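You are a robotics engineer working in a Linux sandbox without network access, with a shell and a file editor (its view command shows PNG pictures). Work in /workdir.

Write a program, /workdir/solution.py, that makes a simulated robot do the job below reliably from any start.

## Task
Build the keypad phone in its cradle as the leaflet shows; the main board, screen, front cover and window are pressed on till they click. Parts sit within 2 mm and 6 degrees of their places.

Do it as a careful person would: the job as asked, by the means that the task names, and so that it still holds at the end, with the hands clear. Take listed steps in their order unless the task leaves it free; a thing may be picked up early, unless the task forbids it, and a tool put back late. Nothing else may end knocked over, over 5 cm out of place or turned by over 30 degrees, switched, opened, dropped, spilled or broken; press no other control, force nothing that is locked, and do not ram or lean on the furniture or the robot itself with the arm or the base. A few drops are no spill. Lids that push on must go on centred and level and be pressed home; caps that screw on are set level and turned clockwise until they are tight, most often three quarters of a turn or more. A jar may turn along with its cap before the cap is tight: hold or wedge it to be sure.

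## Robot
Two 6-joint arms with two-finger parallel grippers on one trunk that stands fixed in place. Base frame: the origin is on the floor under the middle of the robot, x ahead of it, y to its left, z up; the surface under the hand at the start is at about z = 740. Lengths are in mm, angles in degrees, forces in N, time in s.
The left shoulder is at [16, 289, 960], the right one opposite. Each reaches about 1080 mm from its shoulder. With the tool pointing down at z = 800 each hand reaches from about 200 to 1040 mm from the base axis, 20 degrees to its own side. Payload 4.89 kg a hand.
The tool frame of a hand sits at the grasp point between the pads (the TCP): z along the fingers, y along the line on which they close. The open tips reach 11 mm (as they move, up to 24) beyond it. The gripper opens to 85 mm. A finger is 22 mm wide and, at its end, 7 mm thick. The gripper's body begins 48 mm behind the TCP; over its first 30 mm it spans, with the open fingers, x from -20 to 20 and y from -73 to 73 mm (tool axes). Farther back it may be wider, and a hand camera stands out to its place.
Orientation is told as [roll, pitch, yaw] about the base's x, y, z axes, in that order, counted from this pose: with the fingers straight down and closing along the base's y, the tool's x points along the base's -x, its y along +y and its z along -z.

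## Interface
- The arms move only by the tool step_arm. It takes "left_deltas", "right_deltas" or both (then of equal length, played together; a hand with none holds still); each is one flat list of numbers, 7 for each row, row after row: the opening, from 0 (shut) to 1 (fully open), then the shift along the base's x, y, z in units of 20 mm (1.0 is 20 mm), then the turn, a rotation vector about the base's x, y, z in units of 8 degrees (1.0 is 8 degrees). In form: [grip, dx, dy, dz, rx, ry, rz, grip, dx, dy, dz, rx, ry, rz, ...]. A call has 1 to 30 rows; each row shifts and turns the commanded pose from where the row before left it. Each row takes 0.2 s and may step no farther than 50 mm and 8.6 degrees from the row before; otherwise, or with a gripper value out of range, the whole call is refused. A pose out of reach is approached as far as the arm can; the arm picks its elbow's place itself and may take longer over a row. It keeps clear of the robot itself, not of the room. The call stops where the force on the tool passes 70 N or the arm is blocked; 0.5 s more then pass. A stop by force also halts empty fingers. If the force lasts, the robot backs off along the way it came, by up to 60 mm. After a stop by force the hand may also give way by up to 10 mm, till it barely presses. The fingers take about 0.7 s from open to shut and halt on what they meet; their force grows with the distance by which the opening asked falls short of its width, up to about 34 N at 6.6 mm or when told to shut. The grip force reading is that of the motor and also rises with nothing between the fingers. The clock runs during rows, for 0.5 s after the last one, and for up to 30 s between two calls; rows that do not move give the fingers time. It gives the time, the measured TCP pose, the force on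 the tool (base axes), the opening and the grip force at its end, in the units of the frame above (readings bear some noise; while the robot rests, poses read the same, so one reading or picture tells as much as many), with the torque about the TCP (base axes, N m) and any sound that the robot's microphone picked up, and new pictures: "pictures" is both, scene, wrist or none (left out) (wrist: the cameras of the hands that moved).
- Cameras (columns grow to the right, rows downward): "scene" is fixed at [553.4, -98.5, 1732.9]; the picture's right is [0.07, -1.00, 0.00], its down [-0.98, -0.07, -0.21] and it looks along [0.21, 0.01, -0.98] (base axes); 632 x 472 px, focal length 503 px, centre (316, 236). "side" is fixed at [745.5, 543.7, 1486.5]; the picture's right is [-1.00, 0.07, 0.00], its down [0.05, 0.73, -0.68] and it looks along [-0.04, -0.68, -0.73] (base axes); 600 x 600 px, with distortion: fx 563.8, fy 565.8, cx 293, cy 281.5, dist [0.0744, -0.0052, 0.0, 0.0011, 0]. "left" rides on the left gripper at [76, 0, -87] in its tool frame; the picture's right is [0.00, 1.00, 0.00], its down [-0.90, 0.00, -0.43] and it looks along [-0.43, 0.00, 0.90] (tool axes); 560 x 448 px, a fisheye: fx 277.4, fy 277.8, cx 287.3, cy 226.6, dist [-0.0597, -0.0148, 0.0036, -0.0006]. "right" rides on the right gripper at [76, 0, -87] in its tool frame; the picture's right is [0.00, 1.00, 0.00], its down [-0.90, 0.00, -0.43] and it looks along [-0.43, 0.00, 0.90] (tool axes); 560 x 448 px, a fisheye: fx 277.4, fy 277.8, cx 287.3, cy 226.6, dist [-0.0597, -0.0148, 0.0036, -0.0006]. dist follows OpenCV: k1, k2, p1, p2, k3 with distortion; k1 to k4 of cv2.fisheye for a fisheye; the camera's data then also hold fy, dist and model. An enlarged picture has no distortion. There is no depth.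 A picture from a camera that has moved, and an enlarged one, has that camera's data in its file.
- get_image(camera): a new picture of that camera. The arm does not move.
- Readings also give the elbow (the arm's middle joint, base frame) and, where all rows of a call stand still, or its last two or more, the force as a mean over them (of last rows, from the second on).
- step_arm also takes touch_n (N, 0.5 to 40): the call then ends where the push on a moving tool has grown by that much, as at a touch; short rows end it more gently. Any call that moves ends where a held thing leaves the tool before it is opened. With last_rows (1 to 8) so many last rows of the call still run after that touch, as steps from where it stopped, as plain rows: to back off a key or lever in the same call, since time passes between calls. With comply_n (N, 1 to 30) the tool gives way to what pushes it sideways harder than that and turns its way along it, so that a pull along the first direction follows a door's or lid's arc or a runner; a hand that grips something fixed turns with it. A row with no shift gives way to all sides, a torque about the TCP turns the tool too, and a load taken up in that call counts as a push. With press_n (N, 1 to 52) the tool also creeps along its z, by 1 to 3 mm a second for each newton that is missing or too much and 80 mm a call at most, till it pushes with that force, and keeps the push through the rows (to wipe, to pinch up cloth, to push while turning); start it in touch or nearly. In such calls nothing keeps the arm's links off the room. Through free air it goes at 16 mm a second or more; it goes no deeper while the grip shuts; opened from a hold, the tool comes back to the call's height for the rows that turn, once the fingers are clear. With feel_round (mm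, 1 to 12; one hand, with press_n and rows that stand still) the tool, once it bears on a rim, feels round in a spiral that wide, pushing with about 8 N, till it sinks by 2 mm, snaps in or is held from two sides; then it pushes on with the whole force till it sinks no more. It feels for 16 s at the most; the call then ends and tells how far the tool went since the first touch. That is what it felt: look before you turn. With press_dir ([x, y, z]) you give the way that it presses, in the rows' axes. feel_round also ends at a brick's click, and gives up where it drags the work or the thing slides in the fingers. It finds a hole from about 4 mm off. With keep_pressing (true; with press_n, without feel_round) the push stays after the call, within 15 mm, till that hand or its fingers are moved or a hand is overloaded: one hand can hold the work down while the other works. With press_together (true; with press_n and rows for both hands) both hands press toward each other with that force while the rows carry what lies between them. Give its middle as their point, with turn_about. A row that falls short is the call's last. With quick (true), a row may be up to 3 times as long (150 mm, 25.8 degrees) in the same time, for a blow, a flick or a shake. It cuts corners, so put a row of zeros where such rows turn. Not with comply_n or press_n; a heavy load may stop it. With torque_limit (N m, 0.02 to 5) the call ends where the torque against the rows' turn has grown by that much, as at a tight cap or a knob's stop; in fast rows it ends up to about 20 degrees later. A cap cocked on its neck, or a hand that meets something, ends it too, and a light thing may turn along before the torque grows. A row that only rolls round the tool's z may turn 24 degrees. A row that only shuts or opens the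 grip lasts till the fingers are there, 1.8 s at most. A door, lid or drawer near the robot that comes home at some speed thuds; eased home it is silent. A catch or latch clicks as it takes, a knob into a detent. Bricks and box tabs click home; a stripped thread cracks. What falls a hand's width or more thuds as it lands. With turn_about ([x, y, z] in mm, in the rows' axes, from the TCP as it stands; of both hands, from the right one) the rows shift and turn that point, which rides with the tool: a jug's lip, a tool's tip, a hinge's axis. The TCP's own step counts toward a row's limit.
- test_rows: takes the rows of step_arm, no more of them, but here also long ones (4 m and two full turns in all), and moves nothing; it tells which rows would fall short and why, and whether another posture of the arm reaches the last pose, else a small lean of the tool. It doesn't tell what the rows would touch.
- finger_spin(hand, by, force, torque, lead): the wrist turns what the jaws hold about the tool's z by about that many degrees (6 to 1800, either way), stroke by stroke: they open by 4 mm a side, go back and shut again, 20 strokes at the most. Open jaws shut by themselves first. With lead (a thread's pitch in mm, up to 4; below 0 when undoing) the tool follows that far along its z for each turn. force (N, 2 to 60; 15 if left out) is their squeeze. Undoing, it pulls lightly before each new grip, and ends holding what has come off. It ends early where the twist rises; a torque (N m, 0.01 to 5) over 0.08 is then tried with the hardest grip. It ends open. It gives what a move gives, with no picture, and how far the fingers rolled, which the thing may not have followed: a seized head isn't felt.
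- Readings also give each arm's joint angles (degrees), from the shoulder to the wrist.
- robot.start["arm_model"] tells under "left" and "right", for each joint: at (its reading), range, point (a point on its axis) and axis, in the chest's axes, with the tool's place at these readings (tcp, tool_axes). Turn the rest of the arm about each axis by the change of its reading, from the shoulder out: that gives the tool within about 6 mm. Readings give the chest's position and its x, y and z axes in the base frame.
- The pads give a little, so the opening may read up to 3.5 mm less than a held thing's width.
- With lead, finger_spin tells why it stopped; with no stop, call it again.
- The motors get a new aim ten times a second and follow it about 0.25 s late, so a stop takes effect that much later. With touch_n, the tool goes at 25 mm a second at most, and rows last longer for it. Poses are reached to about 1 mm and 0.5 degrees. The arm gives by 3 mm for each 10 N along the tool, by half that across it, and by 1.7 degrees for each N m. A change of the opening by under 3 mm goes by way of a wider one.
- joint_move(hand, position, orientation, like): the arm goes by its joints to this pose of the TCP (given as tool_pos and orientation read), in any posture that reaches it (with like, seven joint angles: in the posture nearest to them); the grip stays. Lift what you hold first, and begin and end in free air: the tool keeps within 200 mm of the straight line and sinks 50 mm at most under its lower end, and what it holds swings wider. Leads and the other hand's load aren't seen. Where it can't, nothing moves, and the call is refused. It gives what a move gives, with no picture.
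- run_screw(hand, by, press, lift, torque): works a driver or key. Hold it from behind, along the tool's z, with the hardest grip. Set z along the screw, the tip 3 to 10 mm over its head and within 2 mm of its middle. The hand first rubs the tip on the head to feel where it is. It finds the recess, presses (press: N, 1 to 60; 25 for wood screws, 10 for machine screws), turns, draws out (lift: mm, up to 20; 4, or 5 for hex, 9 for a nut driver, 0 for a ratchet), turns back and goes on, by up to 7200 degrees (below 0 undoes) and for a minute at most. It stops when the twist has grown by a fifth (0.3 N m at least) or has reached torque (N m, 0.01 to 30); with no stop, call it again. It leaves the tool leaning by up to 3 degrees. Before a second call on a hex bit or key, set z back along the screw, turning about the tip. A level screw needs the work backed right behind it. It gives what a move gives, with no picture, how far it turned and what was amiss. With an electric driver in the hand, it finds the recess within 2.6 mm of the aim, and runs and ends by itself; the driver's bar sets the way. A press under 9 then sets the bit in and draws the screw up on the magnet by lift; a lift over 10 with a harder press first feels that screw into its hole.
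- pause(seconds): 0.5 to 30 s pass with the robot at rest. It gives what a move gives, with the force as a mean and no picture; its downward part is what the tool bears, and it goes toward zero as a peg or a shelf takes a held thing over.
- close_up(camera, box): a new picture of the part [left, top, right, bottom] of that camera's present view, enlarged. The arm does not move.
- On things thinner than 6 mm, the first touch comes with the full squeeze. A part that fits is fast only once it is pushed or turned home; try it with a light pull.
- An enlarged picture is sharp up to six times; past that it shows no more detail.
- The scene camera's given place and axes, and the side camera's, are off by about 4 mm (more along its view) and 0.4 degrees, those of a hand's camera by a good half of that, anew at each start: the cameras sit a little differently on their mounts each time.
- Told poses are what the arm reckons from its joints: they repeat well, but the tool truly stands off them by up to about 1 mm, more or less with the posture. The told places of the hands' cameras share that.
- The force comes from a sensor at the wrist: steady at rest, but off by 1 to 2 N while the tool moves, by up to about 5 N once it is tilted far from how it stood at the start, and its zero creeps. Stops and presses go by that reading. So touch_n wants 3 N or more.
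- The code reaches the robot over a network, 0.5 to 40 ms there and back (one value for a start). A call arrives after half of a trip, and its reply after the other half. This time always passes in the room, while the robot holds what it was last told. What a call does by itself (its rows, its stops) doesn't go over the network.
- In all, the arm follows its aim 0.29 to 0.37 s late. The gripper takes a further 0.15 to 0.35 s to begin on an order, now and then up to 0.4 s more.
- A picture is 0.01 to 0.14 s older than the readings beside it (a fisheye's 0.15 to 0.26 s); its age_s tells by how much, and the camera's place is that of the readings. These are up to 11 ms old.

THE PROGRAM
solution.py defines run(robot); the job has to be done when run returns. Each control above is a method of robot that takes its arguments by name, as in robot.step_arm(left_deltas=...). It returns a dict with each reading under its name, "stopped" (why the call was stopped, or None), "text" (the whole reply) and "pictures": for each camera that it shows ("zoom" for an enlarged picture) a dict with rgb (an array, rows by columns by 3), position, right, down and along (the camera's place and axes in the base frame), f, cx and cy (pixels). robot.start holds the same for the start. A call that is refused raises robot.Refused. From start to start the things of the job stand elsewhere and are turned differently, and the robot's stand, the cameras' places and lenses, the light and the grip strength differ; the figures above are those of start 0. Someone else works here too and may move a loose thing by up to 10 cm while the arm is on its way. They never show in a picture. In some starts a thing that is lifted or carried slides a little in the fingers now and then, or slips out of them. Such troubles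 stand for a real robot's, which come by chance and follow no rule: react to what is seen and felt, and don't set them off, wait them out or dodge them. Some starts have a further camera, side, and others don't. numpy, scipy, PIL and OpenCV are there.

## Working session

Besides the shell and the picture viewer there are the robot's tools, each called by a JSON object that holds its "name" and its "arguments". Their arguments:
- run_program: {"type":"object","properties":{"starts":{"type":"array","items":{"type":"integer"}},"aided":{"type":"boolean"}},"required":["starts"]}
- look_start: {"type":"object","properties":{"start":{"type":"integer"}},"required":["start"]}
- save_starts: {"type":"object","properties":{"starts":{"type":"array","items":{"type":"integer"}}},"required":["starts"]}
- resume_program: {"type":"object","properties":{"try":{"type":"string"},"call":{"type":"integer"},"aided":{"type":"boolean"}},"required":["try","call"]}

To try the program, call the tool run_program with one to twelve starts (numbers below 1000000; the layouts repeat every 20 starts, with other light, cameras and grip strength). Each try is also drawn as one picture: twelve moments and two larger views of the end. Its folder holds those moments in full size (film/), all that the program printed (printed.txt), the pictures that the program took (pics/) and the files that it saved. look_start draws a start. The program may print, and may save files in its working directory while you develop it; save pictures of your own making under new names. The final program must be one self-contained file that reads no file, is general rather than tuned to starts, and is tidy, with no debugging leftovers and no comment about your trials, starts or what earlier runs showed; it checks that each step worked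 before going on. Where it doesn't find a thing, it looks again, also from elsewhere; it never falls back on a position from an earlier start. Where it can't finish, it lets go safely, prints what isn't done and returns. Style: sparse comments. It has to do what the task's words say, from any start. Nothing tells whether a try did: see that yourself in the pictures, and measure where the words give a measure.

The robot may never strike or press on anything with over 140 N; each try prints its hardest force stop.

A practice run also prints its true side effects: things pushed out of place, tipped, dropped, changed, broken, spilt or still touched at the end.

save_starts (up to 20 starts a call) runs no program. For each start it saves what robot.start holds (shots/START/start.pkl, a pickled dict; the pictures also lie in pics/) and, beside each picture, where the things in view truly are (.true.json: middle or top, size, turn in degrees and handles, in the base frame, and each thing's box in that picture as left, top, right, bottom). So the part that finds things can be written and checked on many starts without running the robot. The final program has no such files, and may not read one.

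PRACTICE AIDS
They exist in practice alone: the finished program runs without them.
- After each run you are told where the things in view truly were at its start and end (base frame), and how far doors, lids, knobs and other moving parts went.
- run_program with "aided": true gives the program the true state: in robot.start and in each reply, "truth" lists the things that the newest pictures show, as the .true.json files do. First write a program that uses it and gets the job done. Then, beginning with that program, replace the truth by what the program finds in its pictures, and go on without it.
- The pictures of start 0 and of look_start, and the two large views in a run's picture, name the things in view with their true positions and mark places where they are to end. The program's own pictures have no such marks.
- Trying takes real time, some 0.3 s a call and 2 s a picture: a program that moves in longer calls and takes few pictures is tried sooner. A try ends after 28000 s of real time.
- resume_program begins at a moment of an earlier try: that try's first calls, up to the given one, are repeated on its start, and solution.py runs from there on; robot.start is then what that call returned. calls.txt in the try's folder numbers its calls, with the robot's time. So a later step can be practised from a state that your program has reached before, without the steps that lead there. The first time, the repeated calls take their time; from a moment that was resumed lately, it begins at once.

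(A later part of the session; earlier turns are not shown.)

View /workdir/v/a.png

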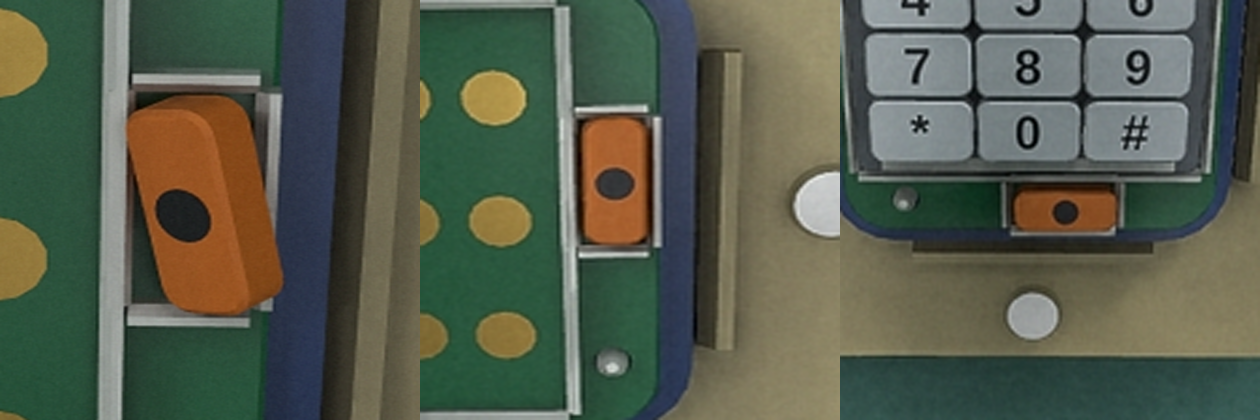

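```bash
cd /workdir && sed -n 420,900p solution.py
```

```text
    signed *= np.abs(unsigned) / (np.abs(signed) + 0.1)
    turns = np.exp(-2j * np.pi * np.arange(24) / 24)
    maps = [[cv2.GaussianBlur(field.real.astype(np.float32), (0, 0), 0.7) for field in fields]
            for fields in ((unsigned * t ** 2 for t in turns), (-signed * t for t in turns))]
    best, best_yaw = np.full((inner, inner), -1, np.float32), np.zeros((inner, inner))
    for yaw in yaws:
        seen, points, normals = facing_edges(view, edges, frame(*middle, yaw))
        points = view.eye + (points - view.eye) * (top - view.eye[2]) / (points[:, 2:] - view.eye[2])
        cells = np.clip(np.round((points - middle)[:, :2] / cell).astype(int) + border, 0, 2 * border)
        bins = np.round(np.arctan2(normals[:, 1], normals[:, 0]) * 12 / np.pi + 12 * (seen[:, 6] < 0))
        score = np.zeros_like(best)
        for (u, v), k, contrast in zip(cells, bins.astype(int) % 24, seen[:, 6]):
            score += maps[int(contrast != 0)][k][v:v + inner, u:u + inner]
        score /= len(cells)
        best_yaw[score > best] = yaw
        best = np.maximum(best, score)
    poses = []
    for _ in range(count):
        v, u = np.unravel_index(best.argmax(), best.shape)
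        if best[v, u] > 0.15:
            poses.append(frame(*grid[v + border, u + border, :2], middle[2], best_yaw[v, u]))
        cv2.circle(best, (int(u), int(v)), 5, -1, -1)
    return poses


COLOURS = {  # ranges of hue, saturation and value
    'red': (-20, 15, 0.22, 1, 0.2, 2), 'orange': (14, 38, 0.22, 1, 0.27, 2), 'yellow': (34, 85, 0.12, 1, 0.28, 2),
    'gold': (25, 85, 0.12, 1, 0.08, 2), 'tan': (28, 65, 0.12, 0.7, 0.27, 2), 'green': (95, 195, 0.14, 1, 0.12, 2),
    'blue': (200, 255, 0.12, 1, 0.1, 2), 'grey': (-60, 300, 0, 0.25, 0.38, 2), 'dull': (-60, 300, 0, 0.22, 0, 2),
    'black': (-60, 300, 0, 0.6, 0, 0.52), 'coal': (-60, 300, 0, 0.3, 0, 0.45)}
MAT = np.array([0.67, 1.0, 0.9])  # red, green and blue of the mat in white light


def white_balance(rgb):
    """The gains that undo a camera's colour cast, from a picture in which the mat shows."""
    pixels = cv2.blur(rgb.astype(np.float32), (5, 5))[::4, ::4] / 255
    hue, saturation, value = cv2.split(cv2.cvtColor(pixels, cv2.COLOR_RGB2HSV))
    on_mat = (hue > 110) & (hue < 190) & (saturation > 0.2) & (value > 0.12)
    seen = np.median(pixels[on_mat], axis=0) if on_mat.mean() > 0.02 else MAT
    return MAT * seen[1] / seen


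def coloured(view, points, names):
    hsv = cv2.cvtColor(view.sample(view.project(points)[None]) / 255, cv2.COLOR_RGB2HSV)[0]
    hsv[:, 0] = wrap(hsv[:, 0] - 120) + 120
    ranges = np.array([COLOURS[name] for name in names])
    return ((hsv >= ranges[:, ::2]) & (hsv <= ranges[:, 1::2])).all(1)


def crispness(view, edges, pose, boxes=()):
    """How clearly the picture has edges along the model's, from 0 to 1."""
    edges, points, normals = facing_edges(view, edges, pose)
    step = max(0.15, view.pixel_size(pose[:3, 3]))
    seen = view.shows(points, boxes)
    across, along = (np.diff(view.sample(view.project(np.stack([points - step * d, points + step * d]))), axis=0)[0]
                     for d in (normals, np.cross(pose[:3, 2], normals)))
    across[edges[:, 6] * (across @ LUMA) > 0] = 0
    across, along = (across ** 2).sum(1), (along ** 2).sum(1)
    clearness = (across - along) / (across + along + (5 + 4 * view.noise) ** 2)
    return clearness[seen].sum() / max(seen.sum(), len(seen) / 3)


def likeness(view, part, pose):
    points = apply(pose, [patch[:3] for patch in part.colours])
    right = coloured(view, points, [patch[3] for patch in part.colours])[view.shows(points)]
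    shape = max(0.0, crispness(view, part.outline, pose)) * agreement(view, part.outline, pose)
    return np.sqrt(shape) * (right.mean() ** 1.5 if len(right) else 0.0)


def on_bench(view, part, pose, trays):
    """The share of bare mat or tray round a part; the leaflet's drawings have little."""
    ring = apply(pose, rect(0, 0, -4, part.size[0] + 16, part.size[1] + 16, step=6)[:, :3])
    on_tray = np.any([inside(tray, np.add(size, 30), ring) for tray, size in trays] or True, axis=0)
    return np.mean(coloured(view, ring, ['green']) | coloured(view, ring, ['dull']) & on_tray)


def aslant(view, part, guess):
    """Likeness and pose of a part that leans on something; a level match is preferred."""
    sigma = (3, 3, 0.4 if part.small else 5, part.turning, 8, 8)
    pose = fit(view, part.edges, guess, sigma, min(3, part.radius / 6))[0]
    return likeness(view, part, pose) - 0.1, pose


def spot(view, part, guess, radius, turn=180.0, height=None, taken=None, trays=(), lean=False):
    """Likeness and pose of the best match within radius and turn of the guess.

    With taken, other things and their places, it must lie on the bench apart from those. With lean it may lie aslant.
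    """
    cell = max(1.1 * view.pixel_size(guess[:3, 3]), min(part.radius / 35, radius / 8), radius / 150)
    turn = min(turn, part.period / 2)
    yaws = yaw_of(guess) + np.linspace(-turn, turn, 2 * int(np.radians(turn) * part.radius / cell / 1.2) + 1)
    sigma = (3, 3, height or part.radius / 40, part.turning, 0.01, 0.01)

    def candidates(tilt):
        outline = np.c_[apply(tilt, part.outline[:, :3]), part.outline[:, 3:]]
        poses = search(view, outline, guess[:3, 3], radius, yaws, cell, 2 if taken is None else 6)
        return [pose @ tilt @ frame(yaw=half) for pose in poses for half in (0, 180) if turn > half / 2
                if not any(other.covers(place, pose[:3, 3]) for other, place in taken or ())]

    poses = [fit(view, part.outline, pose, sigma, 2 * cell)[0] for pose in candidates(np.eye(4))]
    matches = [(likeness(view, part, pose), pose) for pose in poses]
    pitch, roll = np.minimum(20, 750 / np.array(part.size[:2]))
    for tilt in ((0, 0), (pitch, 0), (-pitch, 0), (0, roll), (0, -roll)):
        if lean and max(map(first, matches), default=0) < (0.72 if any(tilt) else 0.8):
            starts = candidates(frame(0, 0, 0, 0, *tilt)) if any(tilt) else poses
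            matches += [aslant(view, part, pose) for pose in starts]
    if taken is not None:
        matches = [(score * min(1.0, on_bench(view, part, pose, trays) + 0.35), pose) for score, pose in matches]
    return max([(0.0, guess)] + matches, key=first)


def pin_down(view, part, guess, radius, turn, height, lean=False):
    """A coarse search, then a fine one that tells neighbouring edges apart."""
    coarse = spot(view, part, guess, radius, turn, height, lean=lean)
    guess = frame(*coarse[1][:2, 3], guess[2, 3], yaw_of(coarse[1]))
    return max(coarse, spot(view, part, guess, 3.5, 3, height, lean=lean), key=first)


def changes(before, after, pose):
    """Level poses at the large patches about the cradle in which two views from one place differ."""
    cell = 0.5
    xs, ys = np.meshgrid(np.arange(-82, 82, cell), np.arange(-42, 42, cell))
    grid = apply(pose, np.stack([xs, ys, 0 * xs], -1))
    old, new = (cv2.blur(view.sample(view.project(grid)), (3, 3)) for view in (before, after))
    new *= np.median((old + 1) / (new + 1))
    excess = new - np.clip(new, cv2.erode(old, None), cv2.dilate(old, None))  # the views may be a cell apart
    changed = np.linalg.norm(excess, axis=2) > 7 + 0.07 * np.linalg.norm(old, axis=2)
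    changed = cv2.morphologyEx(changed.astype(np.uint8), cv2.MORPH_OPEN, np.ones((5, 5), np.uint8))
    count, labels = cv2.connectedComponents(changed)
    patches = sorted((grid[labels == label] for label in range(1, count)), key=len, reverse=True)
    return [frame(*patch.mean(0), yaw_of(pose)) for patch in patches if len(patch) > 0.6 * len(patches[0])]


def marked(view, part, pose):
    """Whether the mark on its top shows; the loudspeaker's mirrors the dark hand."""
    return crispness(view, part.mark, pose) > (0.18 if part.round else 0.45)


def recognise(view, part, finder):
    """Likeness, pose and form of the best match that the finder gives: upright, or else tumbled."""
    score, pose = finder(part)
    if not part.tumbled or score > 0.6 and marked(view, part, pose):
        return score, pose, part
    return max([(0.8 * score, pose, part)] + [(*finder(form), form) for form in part.tumbled], key=first)


# ---------------------------------------------------------------- the arms

class Trouble(Exception):
    """A step did not work; it may be tried again."""


CRUISE = 806.0  # TCP height at which the fingers clear all that lies on the bench


def numbers(pose):
    roll, pitch, yaw = Rotation.from_matrix(pose[:3, :3]).as_euler('xyz', degrees=True)
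    return np.array([*pose[:3, 3], yaw, pitch, roll])


class Arm:
    """Aims and readings are x, y, z, yaw, pitch and roll of the TCP."""

    def __init__(self, robot, name):
        self.robot, self.name = robot, name
        self.shoulder = np.array(robot.start['arm_model'][name]['point'][0][:2]) + robot.start['chest position'][:2]
        self.lens = robot.start['pictures'][name]
        self.balance = white_balance(self.lens['rgb'])
        self.mount = np.zeros(6)
        self.cradle = None  # as this arm reckons it
        self.parked = False
        self.opening = 85.0
        self.held = None    # the pose of the part in the hand
        self.carry = None   # the height of its underside on the way
        self.sounds = ''
        self.read(robot.start)
        self.aim = self.measured.copy()

    def read(self, reply):
        self.reply = reply
        self.measured = np.r_[reply[self.name + '_tool_pos'], reply[self.name + '_orientation'][::-1]]
        self.pose = frame(*self.measured)
        self.width = reply[self.name + '_grip_width']
        self.force = np.array(reply[self.name + '_force'])
        self.sounds += str(reply.get('heard', '')).replace('click', 'snap')

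    @property
    def gripping(self):
        return self.opening > 0 and self.width > self.opening + 1.5 and self.reply[self.name + '_grasp_force'] > 2.5

    def spare_reach(self, point):
        span = 100 + np.sqrt(817.0 ** 2 - (max(point[2], CRUISE) - 718) ** 2)
        return np.hypot(span, 127) - np.linalg.norm(point[:2] - self.shoulder)

    def strain(self, pose):
        """Grows as the hand turns far round, or leans away from the shoulder."""
        inward, yaw = self.shoulder - pose[:2, 3], abs(yaw_of(pose))
        return yaw // 125 * 10 + yaw / 200 - 5 * pose[:2, 2] @ inward / np.linalg.norm(inward)

    def within_reach(self, pose, margin=15):
        pose = pose.copy()
        inward = self.shoulder - pose[:2, 3]
        pose[:2, 3] += inward / np.linalg.norm(inward) * max(0, margin - self.spare_reach(pose[:3, 3]))
        return pose

    def play(self, aims, **options):
        """Runs one row for each aim; returns why it stopped, if it did."""
        self.parked = False
        for start in range(0, len(aims), 30):
            rows = []
            for aim in aims[start:start + 30]:
                step = np.round(aim - self.aim, 1)
                turn = frame(*self.aim + step)[:3, :3] @ frame(*self.aim)[:3, :3].T
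                rows += [np.clip((self.opening + 0.4) / 85, 0, 1) if self.opening else 0, *step[:3] / 20,
                         *Rotation.from_matrix(turn).as_rotvec(degrees=True) / 8]
                self.aim = self.aim + step
            try:
                self.read(self.robot.step_arm(**{self.name + '_deltas': [float(v) for v in rows]}, **options))
            except self.robot.Refused as refusal:
                raise Trouble(str(refusal)) from refusal
            if self.reply['stopped']:
                return self.reply['stopped']
        return None

    def wait(self, rows=2, **options):
        return self.play([self.aim] * rows, **options)

    def follow(self, aims):
        stop = self.play([*aims, aims[-1], aims[-1]])
        if not stop and np.abs(self.measured - self.aim).max() > 1.2:
            stop = self.wait(3)
        miss = self.measured - self.aim
        if stop or np.abs(miss).max() > 3.0:
            self.aim = self.measured.copy()
            raise Trouble((stop or f'the {self.name} arm fell short').split(';')[0])
        self.aim = self.aim + np.where(np.abs(miss) > 0.9, 0.7, 0.12) * miss

    def move(self, *poses, step=45.0):
        aims = [self.aim]
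        for goal in map(numbers, poses):
            leg = goal - aims[-1]
            count = int(max(np.linalg.norm(leg[:3]) / step, np.abs(leg[3:]).sum() / 8.2)) + 1
            aims += list(np.linspace(aims[-1], goal, count + 1)[1:])
        self.follow(aims[1:])

    def travel(self, pose, opening=None):
        """Goes up, across and down; the fingers open or shut on the way."""
        height, step = (CRUISE, 45.0) if self.held is None else (self.carry - pose[2, :3] @ self.held[:3, 3], 28.0)
        self.opening = self.opening if opening is None else opening
        self.move(*(raised(p, max(0.0, height - p[2, 3])) for p in (frame(*self.aim), pose)), pose, step=step)

    def settle(self, pose, tolerance):
        """The arm stops anywhere in its dead band, so it comes at the pose anew until it is close."""
        goal, tolerance = numbers(pose), np.array(tolerance, float)
        for attempt in range(25):
            off = np.abs(self.measured - goal) > tolerance * 1.04 ** attempt
            if not off.any():
                break
            sign = (-1) ** attempt
            away = goal + off * (2.4 + attempt * 0.37 % 1.2) * np.array([sign, sign, 1, sign / 2, sign / 2, sign / 2])
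            self.follow([away, *np.linspace(away, goal, 4)])

    def lower(self, depth, force=3.0, step=1.0):
        """Goes down by depth at most; tells whether it met something."""
        aims = np.linspace(self.aim, self.aim - [0, 0, depth, 0, 0, 0], int(depth / step) + 2)[1:]
        stop = self.play([*aims, aims[-1]], touch_n=force)
        if stop:
            self.aim[2] = self.measured[2]
        return bool(stop)

    def rise(self, height):
        self.move(raised(frame(*self.aim), height), step=6.0)

    def back_off(self, height=8.0):
        """Rises from a push, under which the arm has given way from its aim by an unknown amount."""
        top = self.aim + [0, 0, height + 0.3 * max(self.force[2], 0), 0, 0, 0]
        self.play([*np.linspace(self.aim, top, 4)[1:], top, top])
        self.aim = self.measured.copy()

    def set_opening(self, opening):
        self.opening = opening
        self.wait(3)

    def park(self):
        if not self.parked:
            self.travel(frame(self.shoulder[0] + 370, self.shoulder[1] * 1.12, TABLE + 240), 85.0)
            self.parked = True

    def look(self, points):
        """An enlarged picture that takes in these points."""
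        down = np.array([0.9025, 0, 0.4306])
        v = apply(np.linalg.inv(self.pose), points) - CAMERA - self.mount[:3]
        v = v @ np.array([(0, 1, 0), down, np.cross((0, 1, 0), down)]).T
        off_axis = np.linalg.norm(v[:, :2], axis=1) + 1e-9
        angle = np.arctan2(off_axis, v[:, 2])
        bent = angle * np.polyval([*self.lens['dist'][::-1], 1], angle ** 2)
        pixels = self.lens['f'] * v[:, :2] * (bent / off_axis)[:, None] + (self.lens['cx'], self.lens['cy'])
        limits = np.array(self.lens['rgb'].shape[1::-1])
        half = np.clip(np.ptp(pixels, axis=0) / 2 + 3, 40, limits / 2)
        middle = np.clip((pixels.min(0) + pixels.max(0)) / 2, half, limits - half)
        box = [int(v) for v in (*(middle - half), *(middle + half))]
        picture = self.robot.close_up(camera=self.name, box=box)['pictures']['zoom']
        picture['rgb'] = picture['rgb'] * self.balance
        return View(picture, self.pose, self.width, self.mount)


def around(point, radius):
    return point + radius * disc(0, 0, 0, 1, 12)[:, :3]


# ---------------------------------------------------------------- the job

FOUND = 0.45  # the least likeness at which a thing counts as seen
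SURE = 0.75   # the likeness at which a search ends
NEAR = 7.0    # a part that lies this near to its seat is slid there, not picked up again


class Grip(NamedTuple):
    turn: float   # of the fingers on the part
    shift: float  # along the pads, from the part's middle to theirs
    width: float
    tips: float   # height of the fingertips over the part's underside
    room: float = 9  # the fingers come down this much wider than the part
    lean: float = 0  # leaning pads pinch a thin part with their corners
    roll: float = 0  # keeps the fingers upright on a part that lies aslant

    @property
    def pose(self):
        lower_edge = frame(z=-self.width / 2 * abs(np.tan(np.radians(self.roll))))
        return frame(yaw=self.turn) @ frame(self.shift, roll=self.roll) @ lower_edge

    def likeness(self, other):
        near = abs(self.shift - other.shift) < 3
        return 0.6 * (self.turn == other.turn) + 0.5 * (self.lean == other.lean) + 0.5 * near

    def heights(self, place, points):
        """For those points that lie in the way of the fingers, the height at which the tips clear them."""
        x, y, z = apply(np.linalg.inv(place @ self.pose), points).T
        behind = np.abs(y) - (self.width + self.room) / 2  # behind the open pad
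        swept = (np.abs(x) < (20 if self.lean else 11.8)) & (np.abs(y) > self.width / 2 - 0.2) & (behind < 12)
        slope = np.where(x * self.lean > 0, 1.5, 0.6 * bool(self.lean))
        return (z - slope * np.maximum(np.abs(x) - 1, 0) - 4.5 * (behind > 7.7))[swept]


def usual_grip(part):
    return Grip(part.turn, part.shift, *part.grip)


def other_grips(part, place):
    """Grips for a part that has fallen; a small one turns square as the fingers shut on it askew."""
    for turn in (0, 30, 60, 90, 120, 150) if part.round else (0, 90):
        length, width = part.size[1::-1] if turn == 90 else part.size[:2]
        if width > 70:
            continue
        reach = max(10.3, length / 2 + 7) if length < 16 else max(7.5, length / 2 - 9)
        slant = numbers(place @ frame(yaw=turn))[5]
        for shift, roll in product(np.linspace(-reach, reach, 9), {0, -round(slant) * (abs(slant) > 6)}):
            grip = Grip(turn, shift, width * np.cos(np.radians(roll)), part.grip[1] - 2.5, room=6, roll=roll)
            yield grip
            if abs(shift) < length / 2 - 2:
                yield from (grip._replace(lean=lean) for lean in (-32, 32))
            if part.small and not part.round:
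                yield from (grip._replace(turn=turn + skew, room=4 + length / 3) for skew in (-20, 20))


class Job:
    def __init__(self, robot):
        self.arms = [Arm(robot, 'left'), Arm(robot, 'right')]
        self.arm = self.arms[0]  # the one at work; the other is parked
        self.places = {}         # where each thing was last seen
        self.homes = {}          # the stands on which the parts came
        self.lifted = set()
        self.built = []
        self.phone = np.eye(4)   # it has some play in the cradle
        self.before = None       # a view of the phone without the present part
        self.tried = []          # what has failed on that part as it lies
        self.lost = None         # where it was last known to be, while it is sought
        self.decoys = []         # where something else has passed for it
        self.clearing = frame()  # where tumbled parts are rolled upright

    def is_fast(self, part):
        """A new part needs a snap of its own, and so does each catch that was heard to pop open."""
        snaps = sum(arm.sounds.count('snap') - arm.sounds.count('pop') for arm in self.arms)
        return part.clicks and snaps >= (0 if part in self.built else 1)

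    def use(self, arm):
        for other in self.arms:
            if other is not arm:
                other.park()
        self.arm = arm

    def nearest_arm(self, point):
        return max(self.arms, key=lambda arm: arm.spare_reach(point))

    def seat_of(self, part):
        return self.phone @ part.place

    # ------------------------------------------------------------ finding things

    def overlook(self, place, radius):
        self.use(self.nearest_arm(place[:3, 3]))
        self.arm.travel(self.arm.within_reach(frame(*place[:3, 3] + (-40, 0, 1.5 * radius))), 85.0)
        return self.arm.look(around(place[:3, 3], radius))

    def others(self, part):
        return {other: place for other, place in self.places.items() if other != part and other not in self.built}

    def sight(self, view, part, tile, radius, **options):
        """Likeness and pose of the part on the bench; one that has been seen before may have tumbled since."""
        stands = [(other, home) for other, home in self.homes.items() if other != part and other.small]
        taken = [*self.others(part).items(), *stands, *((part, place) for place in self.decoys[-3:])]
        finder = partial(spot, view, guess=tile, radius=radius, taken=taken, trays=self.trays(), **options)
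        return recognise(view, part, finder)[:2] if part in self.places else finder(part)

    def at_hand(self, place):
        """What lies out of reach or far from the cradle belongs to other jobs."""
        near = np.linalg.norm((place - self.places.get(CRADLE, place))[:2, 3]) < 500
        return near and self.nearest_arm(place[:3, 3]).spare_reach(place[:3, 3]) > -40

    def survey(self, parts, xs, ys):
        tiles = [frame(x, y, TABLE + 7, -90) for y in ys for x in xs]
        views = [self.overlook(tile, 190) for tile in tiles]
        missing = []
        for part in parts:
            matches = [self.sight(view, part, tile, 125) for view, tile in zip(views, tiles)]
            matches = sorted(((score * self.at_hand(pose), pose) for score, pose in matches), key=first, reverse=True)
            for score, pose in matches[:3]:
                if score > 0.2 and max(map(first, matches)) < SURE:
                    matches.append(self.sight(self.overlook(pose, 70), part, level(pose), 20, height=3))
            score, pose = max(matches, key=first)
            if score > FOUND:
                self.places[part] = pose
            else:
                missing.append(part)
        return missing

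    def survey_kit(self):
        tray = self.trays()[0][0]
        view, tile = self.overlook(tray, 100), frame(*tray[:2, 3], TABLE + STAND_TOP + 0.5)
        for part in [part for part in ORDER if part.small]:
            score, pose = self.sight(view, part, tile, 95, height=0.5)
            if score > 0.65:
                self.places[part] = self.homes[part] = heading(pose, yaw_of(tray), part.period)

    def find(self, parts):
        missing = self.survey(parts, (580, 800), (330, 110, -110, -330))
        if missing:
            missing = self.survey(missing, (470, 690, 890), (440, 220, 0.1, -220, -440))
        if missing:
            raise Trouble(f'the {missing[0].name} is not to be seen')

    def seek_on_phone(self, part):
        """Small parts resemble much of the phone, so they count only where its picture has changed."""
        cradle = self.places[CRADLE]
        view, middle = self.overlook(cradle, 100), raised(cradle, part.place[2, 3] + 1)
        tiles, radius = (changes(self.before, view, middle), 6) if part.small else ([middle], 85)
        matches = [recognise(view, part, lambda form: spot(view, form, tile, radius, height=4, lean=True))
                   for tile in tiles]
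        return [(score + 0.2 * (part.small and not self.decoys), pose) for score, pose, _ in matches]

    def seek(self, part):
        """Looks for a part about its last place, then all over the bench."""
        last = self.lost = self.places[part] if self.lost is None else self.lost
        matches = [(0.0, last)]
        if part is not CRADLE and CRADLE.covers(self.places[CRADLE], last[:3, 3], 70):
            matches += self.seek_on_phone(part)
        for x, y in ((0, 0), (0, 1), (0, -1), (-1, 0), (1, 0), (1, 1), (-1, 1), (-1, -1), (1, -1)):
            if max(map(first, matches)) > SURE:
                break
            tile = frame(last[0, 3] + 90 * x, last[1, 3] + 110 * y, TABLE + 8, yaw_of(last))
            view, lean = self.overlook(tile, 100), not (part.small or x or y)
            score, pose = self.sight(view, part, tile, 100 - part.radius / 2, height=3, lean=lean)
            matches.append((score - max(0, np.linalg.norm((pose - last)[:2, 3]) - 50) / 600, pose))
        score, pose = max(matches, key=first)
        if score < FOUND:
            self.find([part])
        else:
            self.places[part] = heading(pose, yaw_of(last), 180) if part in (NUMBER_KEYS, CRADLE) else pose

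    def on_phone(self, place):
        return SHELL.covers(self.places[CRADLE], place[:3, 3], 2)
```

```bash
cd /workdir && sed -n 900,1400p solution.py
```

```text
        return SHELL.covers(self.places[CRADLE], place[:3, 3], 2)

    def by_cradle(self, place):
        return CRADLE.covers(self.places[CRADLE], place[:3, 3], 40) and not self.on_phone(place)

    def grounds(self, part, place):
        """The heights at which a small part may lie at this place."""
        top, point = (self.places[CRADLE] if self.arm.cradle is None else self.arm.cradle)[2, 3], place[:3, 3]
        if self.on_phone(place):
            return top + part.place[2, 3] + np.array([1, 4.5])
        if CRADLE.covers(self.places[CRADLE], point):
            return top, top + 3
        if any(other.covers(pose, point) for other, pose in self.others(part).items()):
            return top - 5, top + 2
        if part in self.homes and np.linalg.norm((point - self.homes[part][:3, 3])[:2]) < 4:
            return top,
        floor = top - STAND_TOP + TRAY_TOP * any(inside(pose, size, point) for pose, size in self.trays())
        by_stand = part not in self.lifted or any(other.covers(home, point) for other, home in self.homes.items())
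        return (top, floor) if by_stand else (floor,)

    def match_small(self, view, part):
        """Its size in the picture tells too little about its height, so that goes by what it lies on."""
        pose = self.places[part]
        for _ in range(2):
            lean, guesses = self.on_phone(pose), [frame(*pose[:2, 3], z) for z in self.grounds(part, pose)]
            score, pose, form = max((recognise(view, part, lambda form: pin_down(view, form, guess, 8, 180, 0.4, lean))
                                     for guess in guesses), key=first)
        return score, pose, form

    def match_large(self, view, part):
        last = self.places[part]
        matches = [aslant(view, part, last)] if tilt_of(last) > 3 else []
        for height in (0, 7, -7):
            if max(map(first, matches), default=0) < 0.8:
                matches.append(pin_down(view, part, raised(level(last), height), 12, 12, 4.0, part is not CRADLE))
        score, pose = max(matches, key=first)
        if part is NUMBER_KEYS and tilt_of(pose) < 3:  # its two ends differ only from close by
            turned = pin_down(view, part, pose @ frame(yaw=180), 4, 4, 4.0)
            return turned if turned[0] > score + 0.04 else (score, pose)
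        return score, pose

    def locate(self, part, yaw):
        """A close look at a part; gives the view and the form in which it shows."""
        arm, last = self.arm, level(self.places[part])
        arm.travel(arm.within_reach(frame(*last[:2, 3], CRUISE, yaw) @ frame(40)), 0.0 if part.small else 60.0)
        view = arm.look(part.surround(last, 16 if part.small else 12))
        if part.small:
            score, pose, form = self.match_small(view, part)
        else:
            score, pose, form = recognise(view, part, lambda form: self.match_large(view, form))
        if score < FOUND:
            self.decoys += [last] * int(score < FOUND / 2 and self.lost is not None)
            self.seek(part)
            if score < FOUND / 2 or form.apart(pose, self.places[part]) > min(8, part.radius / 3):
                raise Trouble(f'the {part.name} was not where it had been')
            self.use(arm)
        self.places[part] = heading(pose, yaw_of(last), form.period)
        self.lost, self.decoys = None, []
        return view, form

    def feel(self, tips):
        """How much higher than this pose the shut fingers touch."""
        goal, start = tips @ frame(z=tip_length(0)), max(tips[2, 3] + 11, TABLE + 26)
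        self.arm.travel(raised(goal, start - tips[2, 3]), 0.0)
        if not self.arm.lower(start - TABLE + 2):
            raise Trouble('the fingers felt nothing')
        return self.arm.measured[2] - goal[2, 3]

    def size_up(self, view, part):
        """Finds a part's height by touch, unless something higher is beside it, and with that its exact place."""
        pose, grip = self.places[part], usual_grip(part)
        if part.small and grip.width < 0.6 * max(part.size[:2]):  # a narrow part rests steadier under crossed tips
            grip = grip._replace(turn=90 - grip.turn)
        tips, terrain = pose @ frame(*part.feel, yaw_of(self.hold_for(part, grip))), self.terrain(part)
        hemmed_in = any((terrain[inside(tips, (24, width), terrain), 2] > tips[2, 3] + height).any()
                        for width, height in ((17, 0.5), (26, 5)))
        if part.small and (hemmed_in or tilt_of(pose) > 25):
            return
        excess = self.feel(tips)
        self.arm.rise(8)
        if pose[2, 3] + excess < TABLE - 1.8:
            raise Trouble(f'the {part.name} was not under the fingers')
        ray = pose[:3, 3] - view.eye
        self.places[part] = fit(view, part.edges, frame(*ray * excess / ray[2]) @ pose, part.flat)[0]

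    def calibrate(self, arm):
        """Finds how the hand's camera sits, from a touch on the cradle and from views round it."""
        views, matches = [], []
        for yaw in (-90, 90, 0):
            self.use(arm)
            self.locate(CRADLE, yaw)
            arm.move(arm.within_reach(frame(*self.places[CRADLE][:2, 3], CRUISE - 10, yaw) @ frame(15)))
            views.append(arm.look(CRADLE.surround(self.places[CRADLE], 2)))
            pose, share = fit(views[-1], CRADLE.edges, self.places[CRADLE], (3, 3, 3, 3, 1, 1))
            if share < 0.7:
                raise Trouble('the cradle does not show clearly')
            matches.append(match_edges(views[-1], CRADLE.edges, pose, 0.4))
        pose[2, 3] = TABLE + STAND_TOP
        pose = level(raised(pose, self.feel(frame(*pose[:3, 3]))))

        def errors(x):
            for view in views:
                view.set_mount(x[6:])
            return np.concatenate([edge_errors(v, m, pose @ frame(*x[:6])) for v, m in zip(views, matches)])

        x = np.zeros(12)
        for scale in (4, 1, 0.25):
            x = improve(errors, x, np.array([9, 9, 0.002, 5, 0.01, 0.01, 4, 4, 4, 0.002, 0.4, 0.4]), scale)
        if np.median(np.abs(errors(x))) > 0.25:
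            raise Trouble('the views of the cradle do not agree')
        arm.mount = x[6:]
        arm.cradle = self.places[CRADLE] = level(pose @ frame(*x[:6]))

    def see_phone(self, part):
        """The present pose of the part's seat, from a picture of the cradle and what it holds."""
        arm, host = self.arm, part.host
        seat = arm.cradle @ self.seat_of(part)
        corners = CRADLE.surround(arm.cradle, 1)
        view = arm.look(corners[np.linalg.norm(corners - seat[:3, 3], axis=1) < 105])
        boxes = [other.box(arm.cradle @ self.seat_of(other)) for other in self.built]
        boxes.append(part.box(seat if arm.held is None else arm.pose @ arm.held, 1.2))
        cradle = fit(view, CRADLE.edges, arm.cradle, (1, 1, 0.01, 0.5, 0.02, 0.02), 2.0, boxes)[0]
        if host is not CRADLE:
            sigma, above = (0.3, 0.3, 0.002, 0.2, 0.002, 0.002), boxes[self.built.index(host) + 1:]
            pose, share = max((fit(view, host.edges, cradle @ phone @ host.place, sigma, 1.0, above)
                               for phone in (self.phone, np.eye(4))), key=itemgetter(1))
            phone = between(cradle, pose) @ np.linalg.inv(host.place)
            if share > 0.5 and np.abs(phone[:2, 3]).max() < 1.2:
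                self.phone = phone
        return cradle @ self.seat_of(part), view

    def see_hold(self, part):
        """Finds the part between the fingers; tells how far it is from where it was thought to be."""
        arm = self.arm
        guess = arm.pose @ arm.held
        view = arm.look(part.surround(guess, 6))
        spread, tilt = (0.4, 1.5) if part.turn else (1.5, 0.4), 0.3 if part.small else 1.0
        sigma = (*spread, (part.radius / 70) ** 2, part.turning / 6, tilt, tilt)
        slides = [(x, 0, 0) for x in (0, -1.5, 1.5, -3, 3)]
        if part.small:
            slides += [(x, yaw, 0) for x in (-1, 1) for yaw in (-12, -6, 6, 12) if not part.round]
        else:
            slides += [(x, 0, pitch) for x in (-2, 0, 2) for pitch in (-4, 4)]
        pads, matches = frame(z=2 - tip_length(arm.width)), []
        for x, yaw, pitch in slides:
            slid = arm.pose @ pads @ frame(x, 0, 0, yaw, pitch) @ between(pads, arm.held)
            pose, share = fit(view, part.edges, slid, sigma, 1.0)
            matches.append((share - 0.015 * np.linalg.norm((2 * x, yaw, pitch)), share, pose))
        _, share, pose = max(matches, key=first)
        if share < 0.5:
            return 0.0
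        arm.held = between(arm.pose, pose)
        return part.apart(guess, pose)

    def inspect(self, part):
        """Finds a part on or by its seat; gives the pose of the seat."""
        arm = self.arm
        seat = arm.cradle @ self.seat_of(part)
        arm.travel(arm.within_reach(frame(*seat[:2, 3], CRUISE, self.square_yaw(part)) @ frame(50)), 85.0)
        seat, view = self.see_phone(part)
        edges = part.edges[part.edges[:, 5] == 0]
        sigma = (1, 1, 0.05, part.turning, 0.1, 0.1)
        seated = fit(view, edges, seat, sigma, 1.0)
        astray = fit(view, edges, pin_down(view, part, seat, 8, 15, 1.0)[1], sigma, 1.0)
        pose, share = astray if astray[1] > seated[1] + 0.12 else seated
        self.places[part] = pose
        if share < 0.45 and not self.is_fast(part):
            self.seek(part)
        if part.tumbled and not marked(view, part, pose) and 'look' not in self.tried:
            self.tried.append('look')
            raise Trouble(f'the {part.name} does not show upright in its seat')
        return seat

    # ------------------------------------------------------------ handling

    def square_yaw(self, part):
        """The nearest yaw of the hand at which the fingers lie square to the part's seat."""
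        yaws = wrap(yaw_of(self.places[CRADLE]) + part.turn + np.array([0, 180]))
        return min(yaws[np.abs(yaws) < 125], key=lambda yaw: abs(yaw - self.arm.aim[3]))

    def trays(self):
        """The pose and size of the two trays on which the parts came."""
        return [(frame(z=TRAY_TOP - STAND_TOP) @ self.homes[part] @ frame(x, y), size)
                for part, (x, y, *size) in TRAYS.items() if part in self.homes]

    def terrain(self, part):
        """Points on all that is known to stand about the part."""
        cradle, middle = self.places[CRADLE], self.places[part][:2, 3]
        poses = {other: cradle @ self.seat_of(other) for other in self.built} | self.others(part)
        flats = self.trays() + [(home, np.multiply(other.size[:2], 0.7)) for other, home in self.homes.items()]
        flats.append((frame(*middle, cradle[2, 3] - STAND_TOP - 1.5), (140, 140)))
        points = np.concatenate([apply(pose, other.relief) for other, pose in poses.items()]
                                + [apply(pose, slab(0, 0, 0, *size)) for pose, size in flats])
        return points[np.linalg.norm(points[:, :2] - middle, axis=1) < part.radius + 30]

    def choose_grip(self, part):
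        """The usual grip, unless something is in the way of the fingers or it has failed."""
        place, usual, terrain = self.places[part], usual_grip(part), self.terrain(part)
        floor = -0.6 if place[2, 3] < TABLE + 7 else -9.0
        options = []
        for grip in (usual, *other_grips(part, place)):
            tips = max(grip.tips, floor, grip.heights(place, terrain).max(initial=-9) + 0.2)
            cost = max(0, tips - usual.tips) / 3 + 2 * max(0, tips - part.rim + (1.5 if grip.lean else 2.9))
            cost += sum(grip.likeness(old) for old in self.tried if isinstance(old, Grip))
            if grip is not usual:
                cost += 0.7 + 0.6 * abs(grip.shift) / part.radius + 0.5 * (grip.turn % 30 != 0) + 0.02 * abs(grip.lean)
                hand = place @ self.hold_for(part, grip)
                cost += 0.4 * max(0, self.arm.strain(hand) - 0.5) + 2 * max(0, tilt_of(hand) - 38)
            options.append((cost, grip._replace(tips=tips)))
        grip = min(options, key=first)[1]
        self.tried.append(grip)
        return grip

    def hold_for(self, part, grip):
        """The hand's pose on the part; its camera looks at the phone from the middle if the wrist allows."""
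        options = []
        for half in (0, 180):
            lean = -grip.lean if half and grip.lean < 45 else grip.lean  # a deep lean must lift the camera
            corner = grip.pose @ frame(0, 0, grip.tips, half, lean)
            hold = corner @ frame(-11 * np.sign(lean), 0, tip_length(grip.width))
            options.append((self.arm.strain(self.places[part] @ hold) + half / 180 * np.sign(part.seat[0]), hold))
        return min(options, key=first)[1]

    def pick(self, part, grip):
        arm, pose, width = self.arm, self.places[part], grip.width
        hold = self.hold_for(part, grip)
        goal = pose @ hold
        arm.travel(raised(goal, part.size[2] + 4), width + grip.room)
        grounded = arm.lower(arm.aim[2] - goal[2, 3], step=2.0)
        if not grounded:
            arm.settle(goal, (2, 2, 0.25, 2, 2, 2))
        elif arm.measured[2] - goal[2, 3] + grip.tips > part.rim:
            raise Trouble(f'the fingers met something by the {part.name}')
        pose, share = fit(arm.look(part.surround(pose, 4)), part.edges, pose, part.flat)
        upright = grip.pose @ np.linalg.inv(grip._replace(roll=0).pose)
        held = between(arm.pose, pose @ upright)
        if share < (0.45 if part.small else 0.2):
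            raise Trouble(f'the {part.name} is not between the fingers')
        arm.set_opening(max(width - (5 if grounded else 3.5), 0.2))
        if not arm.gripping or not -(3.5 if grip.lean else 2) < arm.width - width < 2:
            arm.set_opening(width + grip.room)
            raise Trouble(f'the fingers missed the {part.name}')
        arm.held = between(hold, upright)
        arm.held[:3, 3] = held[0, 3], 0, held[2, 3]
        arm.carry = TABLE + (28 if part.small else 33)
        if part in self.homes and part.apart(self.homes[part], pose) < 8 and pose[2, 3] > TABLE + 8:
            self.homes[part] = level(pose)
        self.tried = []
        self.lifted.add(part)
        arm.rise(12)

    def release(self):
        self.arm.held = None
        self.arm.set_opening(self.arm.width + 1.5)
        self.arm.rise(14)

    def set_down(self, part, pose):
        arm = self.arm
        pose = min((pose, pose @ frame(yaw=180)), key=lambda pose: arm.strain(pose @ np.linalg.inv(arm.held)))
        arm.travel(raised(pose, 7) @ np.linalg.inv(arm.held))
        arm.lower(7.5)
        self.places[part] = pose
        self.release()

    def bare_spot(self, part):
        """A place on the bare mat, within reach of both arms."""
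        view = self.overlook(frame(640, np.sign(self.arm.shoulder[1]), TABLE), 190)
        yaw = yaw_of(self.places[CRADLE])
        spots = [frame(x, y, TABLE, yaw) for x in range(540, 760, 20) for y in range(-140, 160, 20)]

        def merit(place):
            points = np.concatenate([part.surround(place, margin) for margin in (-2, 5, 15, 25, 35, 45)])
            spare = min(arm.spare_reach(place[:3, 3]) for arm in self.arms)
            return coloured(view, points, ['green']).mean() + min(spare, 60) / 500

        return max(spots, key=merit)

    def shift(self, part, grip, goal):
        self.pick(part, grip)
        self.set_down(part, goal)

    def shove(self, part):
        """Pushes a long part along the cradle's side till one end is free, or by that end away from the cradle."""
        arm, place, (length, width) = self.arm, level(self.places[part]), part.size[:2]
        middle = between(place, self.places[CRADLE])[:2, 3]
        free = abs(middle[0]) + (length - CRADLE.size[0]) / 2
        if free < 28:
            start, stroke, travel = (length / 2 + 11, 6 - width / 2), (-1, 0), 40 - free
        else:
            start, stroke, travel = (min(0, free - length / 2 - 14), width / 2 + 11), (0, -1), 42
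        tips = place @ frame(*start * np.sign(middle), 0, 90 * stroke[0])
        self.feel(heading(tips, 0, 180))
        arm.rise(1.5)
        way = place[:2, :2] @ (stroke * np.sign(middle))
        arm.play(np.linspace(arm.aim, arm.aim + [*way * travel, 0, 0, 0, 0], 20), touch_n=8)
        arm.back_off(20)
        self.tried = []
        self.seek(part)

    def roll(self, part, form):
        """Rolls a tumbled part on to its next side, on the bare mat and always the same way round."""
        arm, place, turn = self.arm, self.places[form], 90 - form.turn
        if form.round:
            place = self.places[form] = frame(*place[:3, 3], yaw_of(self.clearing) - turn)
        off = between(self.clearing, place)
        if self.tried or np.linalg.norm(off[:3, 3]) > 30 or abs(wrap(yaw_of(off) + turn, 180)) > 15:
            x, y = self.bare_spot(form)[:2, 3]
            yaw = np.copysign(85, arm.shoulder[1]) + y / 10  # leaning across the arm keeps the wrist high
            self.clearing = frame(x, y, TABLE, yaw)
            self.shift(form, self.choose_grip(form), self.clearing @ frame(yaw=-turn))
            return
        self.tried.append('roll')
        before, after = (58, -18) if len(part.tumbled) > 1 else (68, -42)  # a flat part passes its edge in one go
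        self.pick(form, Grip(turn, 0, max(form.size[:2]), -0.6, lean=before))
        corner = frame(*place[:3, 3], arm.aim[3], after) @ frame(-11, 0, tip_length(arm.width))
        arm.move(raised(corner, 18 - after / 4))
        arm.lower(18)
        self.release()

    def place(self, part):
        arm, above = self.arm, frame(z=part.hover)
        arm.travel(arm.cradle @ self.seat_of(part) @ above @ np.linalg.inv(arm.held))
        self.see_hold(part)
        seat = self.see_phone(part)[0]
        angle = np.degrees(0.2 / part.radius)
        for _ in range(3):
            arm.settle(seat @ above @ np.linalg.inv(arm.held), (0.25, 0.25, 1, angle, 2 * angle, 2 * angle))
            if self.see_hold(part) < 0.45:
                break
        goal = numbers(seat @ frame(z=part.drop) @ np.linalg.inv(arm.held))
        arm.lower(part.hover - part.drop)
        for attempt in range(4 * part.small):
            miss = arm.measured - goal
            if np.abs(miss[:2]).max() < 0.28 + 0.05 * attempt:
                break
            arm.follow([arm.aim + [0, 0, 2, 0, 0, 0], arm.aim + [*miss[:2] * -0.8, 4, 0, 0, 0]])
            arm.lower(arm.aim[2] - goal[2])
        self.release()

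    def press_home(self, part, seat, slack):
        """Tells whether the part has clicked, or lies as low as it should."""
        arm = self.arm
        excess = self.feel(frame(*apply(seat, part.press), self.square_yaw(part)))
        if not part.clicks:
            arm.rise(8)
            return abs(excess) < 1.3 + slack
        for force in (8, 15, 24):
            arm.wait(5, press_n=force)
            if self.is_fast(part) or excess > 2.5:
                break
        arm.back_off()
        return self.is_fast(part)

    def refasten(self, part):
        if not self.is_fast(part) and not self.press_home(part, self.arm.cradle @ self.seat_of(part), 0):
            print('A catch has popped open and was not heard to take again.')

    def coax(self, part, seat, radius):
        """Slides the part to its seat under the fingertips, and rubs it round there."""
        arm, yaw = self.arm, self.square_yaw(part)
        off = between(seat, self.places[part])
        turn = wrap(yaw_of(off), part.period)
        start = apply(seat @ frame(*off[:2, 3], 0, turn), part.press)
        self.feel(frame(*start, yaw + turn))
        end = arm.aim + [*(apply(seat, part.press) - start)[:2], 0, -turn, 0, 0]
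        ring = [end + [radius * np.cos(a), radius * np.sin(a), 0, 0, 0, 0] for a in np.arange(13) * np.pi / 6]
        if not self.is_fast(part):
            arm.play([*np.linspace(arm.aim, end, 10), *ring, end, end], press_n=3)
        arm.back_off()

    def secure(self, part):
        """Presses the part home, and makes sure that it is."""
        for attempt in range(4):
            seat = self.inspect(part)
            astray = part.apart(seat, self.places[part])
            if (astray < 1.3 + 0.25 * attempt or self.is_fast(part)) and self.press_home(part, seat, 0.15 * attempt):
                return
            if astray > NEAR or attempt == 3:
                break
            self.coax(part, seat, 1.1 + 0.5 * attempt)
        self.tried.append('coax')
        raise Trouble(f'the {part.name} is not in its seat')

    def recover(self, part):
        """Frees the hand, and finds the part again if it has fallen."""
        arm = self.arm
        arm.aim = arm.measured.copy()
        if arm.held is None:
            arm.back_off(15)
        elif arm.gripping:
            self.set_down(part, self.places[part])
        else:
            self.places[part], arm.held = arm.pose @ arm.held, None
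            arm.back_off(15)
            self.seek(part)

    def fetch(self, part):
        """Brings the part to its seat, by way of other places if it can't be taken there in the usual grip."""
        seat = self.places[CRADLE] @ self.seat_of(part)

        def spare(arm):
            return min(arm.spare_reach(seat[:3, 3]), arm.spare_reach(self.places[part][:3, 3]))

        form, self.clearing = part, frame()
        for _ in range(16):
            if form is part:
                self.places[part] = heading(self.places[part], yaw_of(seat), max(part.period, 90))
                arm = max((arm for arm in self.arms if arm.cradle is not None), key=spare)
                self.use(arm if spare(arm) > 3 else self.nearest_arm(self.places[part][:3, 3]))
            view, form = self.locate(part, yaw_of(self.places[part] @ self.hold_for(part, usual_grip(part))))
            self.size_up(view, form)
            if form is not part:
                self.roll(part, form)
                continue
            near = part.apart(seat, self.places[part]) < NEAR
            if near and (self.places[part][2, 3] < seat[2, 3] + 0.8 or 'coax' not in self.tried):
                return
            grip = self.choose_grip(part)
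            if grip.tips > part.rim - 1.4 and part.size[0] > 100 and self.by_cradle(self.places[part]):
                self.shove(part)
                continue
            if self.arm is arm and spare(arm) > 3 and grip == usual_grip(part)._replace(tips=grip.tips):
                self.pick(part, grip)
                self.place(part)
                return
            stand = part.rim < 2 and self.arm.spare_reach(self.homes[part][:3, 3]) > 3 and spare(arm) > 3
            self.shift(part, grip, self.homes[part] if stand else self.bare_spot(part))
        raise Trouble(f'the {part.name} would not lie right')

    def fit_in(self, part):
        if part.small and self.before is None:
            self.before = self.overlook(self.places[CRADLE], 100)
        if part not in self.places:
            self.places[part] = self.trays()[0][0]
            self.seek(part)
        if not self.is_fast(part):
            self.fetch(part)
        self.secure(part)
        if SCREEN in self.built:
            self.refasten(SCREEN)

    def persist(self, step, thing):
        troubled = False
        for _ in range(10):
            try:
                if troubled:
                    self.recover(thing)
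                return step(thing)
            except Trouble as trouble:
                print(f'Trouble: {trouble}.')
                troubled = True
        raise Trouble('it gave up')

    def build(self):
        self.persist(self.find, [CRADLE] + [part for part in ORDER if not part.small])
        self.places[CRADLE] = heading(self.places[CRADLE], -90, 180)
        self.places[NUMBER_KEYS] = heading(self.places[NUMBER_KEYS], yaw_of(self.places[SCREEN]), 180)
        for part in (BATTERY, BOARD, SCREEN, CALL_KEYS, NUMBER_KEYS, WINDOW):
            self.homes[part] = frame(*self.places[part][:2, 3], TABLE + STAND_TOP, yaw_of(self.places[part]))
        for arm in self.arms:
            if arm.spare_reach(self.places[CRADLE][:3, 3]) > 5:
                self.persist(self.calibrate, arm)
        if self.arm.cradle is None:
            raise Trouble('the cradle is out of reach')
        self.survey_kit()
        self.assemble(ORDER)
        self.arm.park()
        self.refasten(WINDOW)

    def assemble(self, parts):
        for part in parts:
            self.tried, self.before = [], None
            self.persist(self.fit_in, part)
            self.built.append(part)
            for arm in self.arms:
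                arm.sounds = ''

    def clear_hands(self):
        for arm in sorted(self.arms, key=lambda arm: arm is not self.arm):
            with suppress(Trouble):
                if arm.held is not None:
                    arm.lower(40)
                    arm.held = None
                    arm.set_opening(arm.width + 6)
                    arm.back_off(15)
            with suppress(Trouble):
                arm.park()


def run(robot):
    job = Job(robot)
    try:
        job.build()
    except Exception as trouble:
        print(f'Stopped: {trouble}.')
    job.clear_hands()
    left = [part.name for part in ORDER if part not in job.built]
    print(f'Not built in: {", ".join(left)}.' if left else 'The phone is built.')
```

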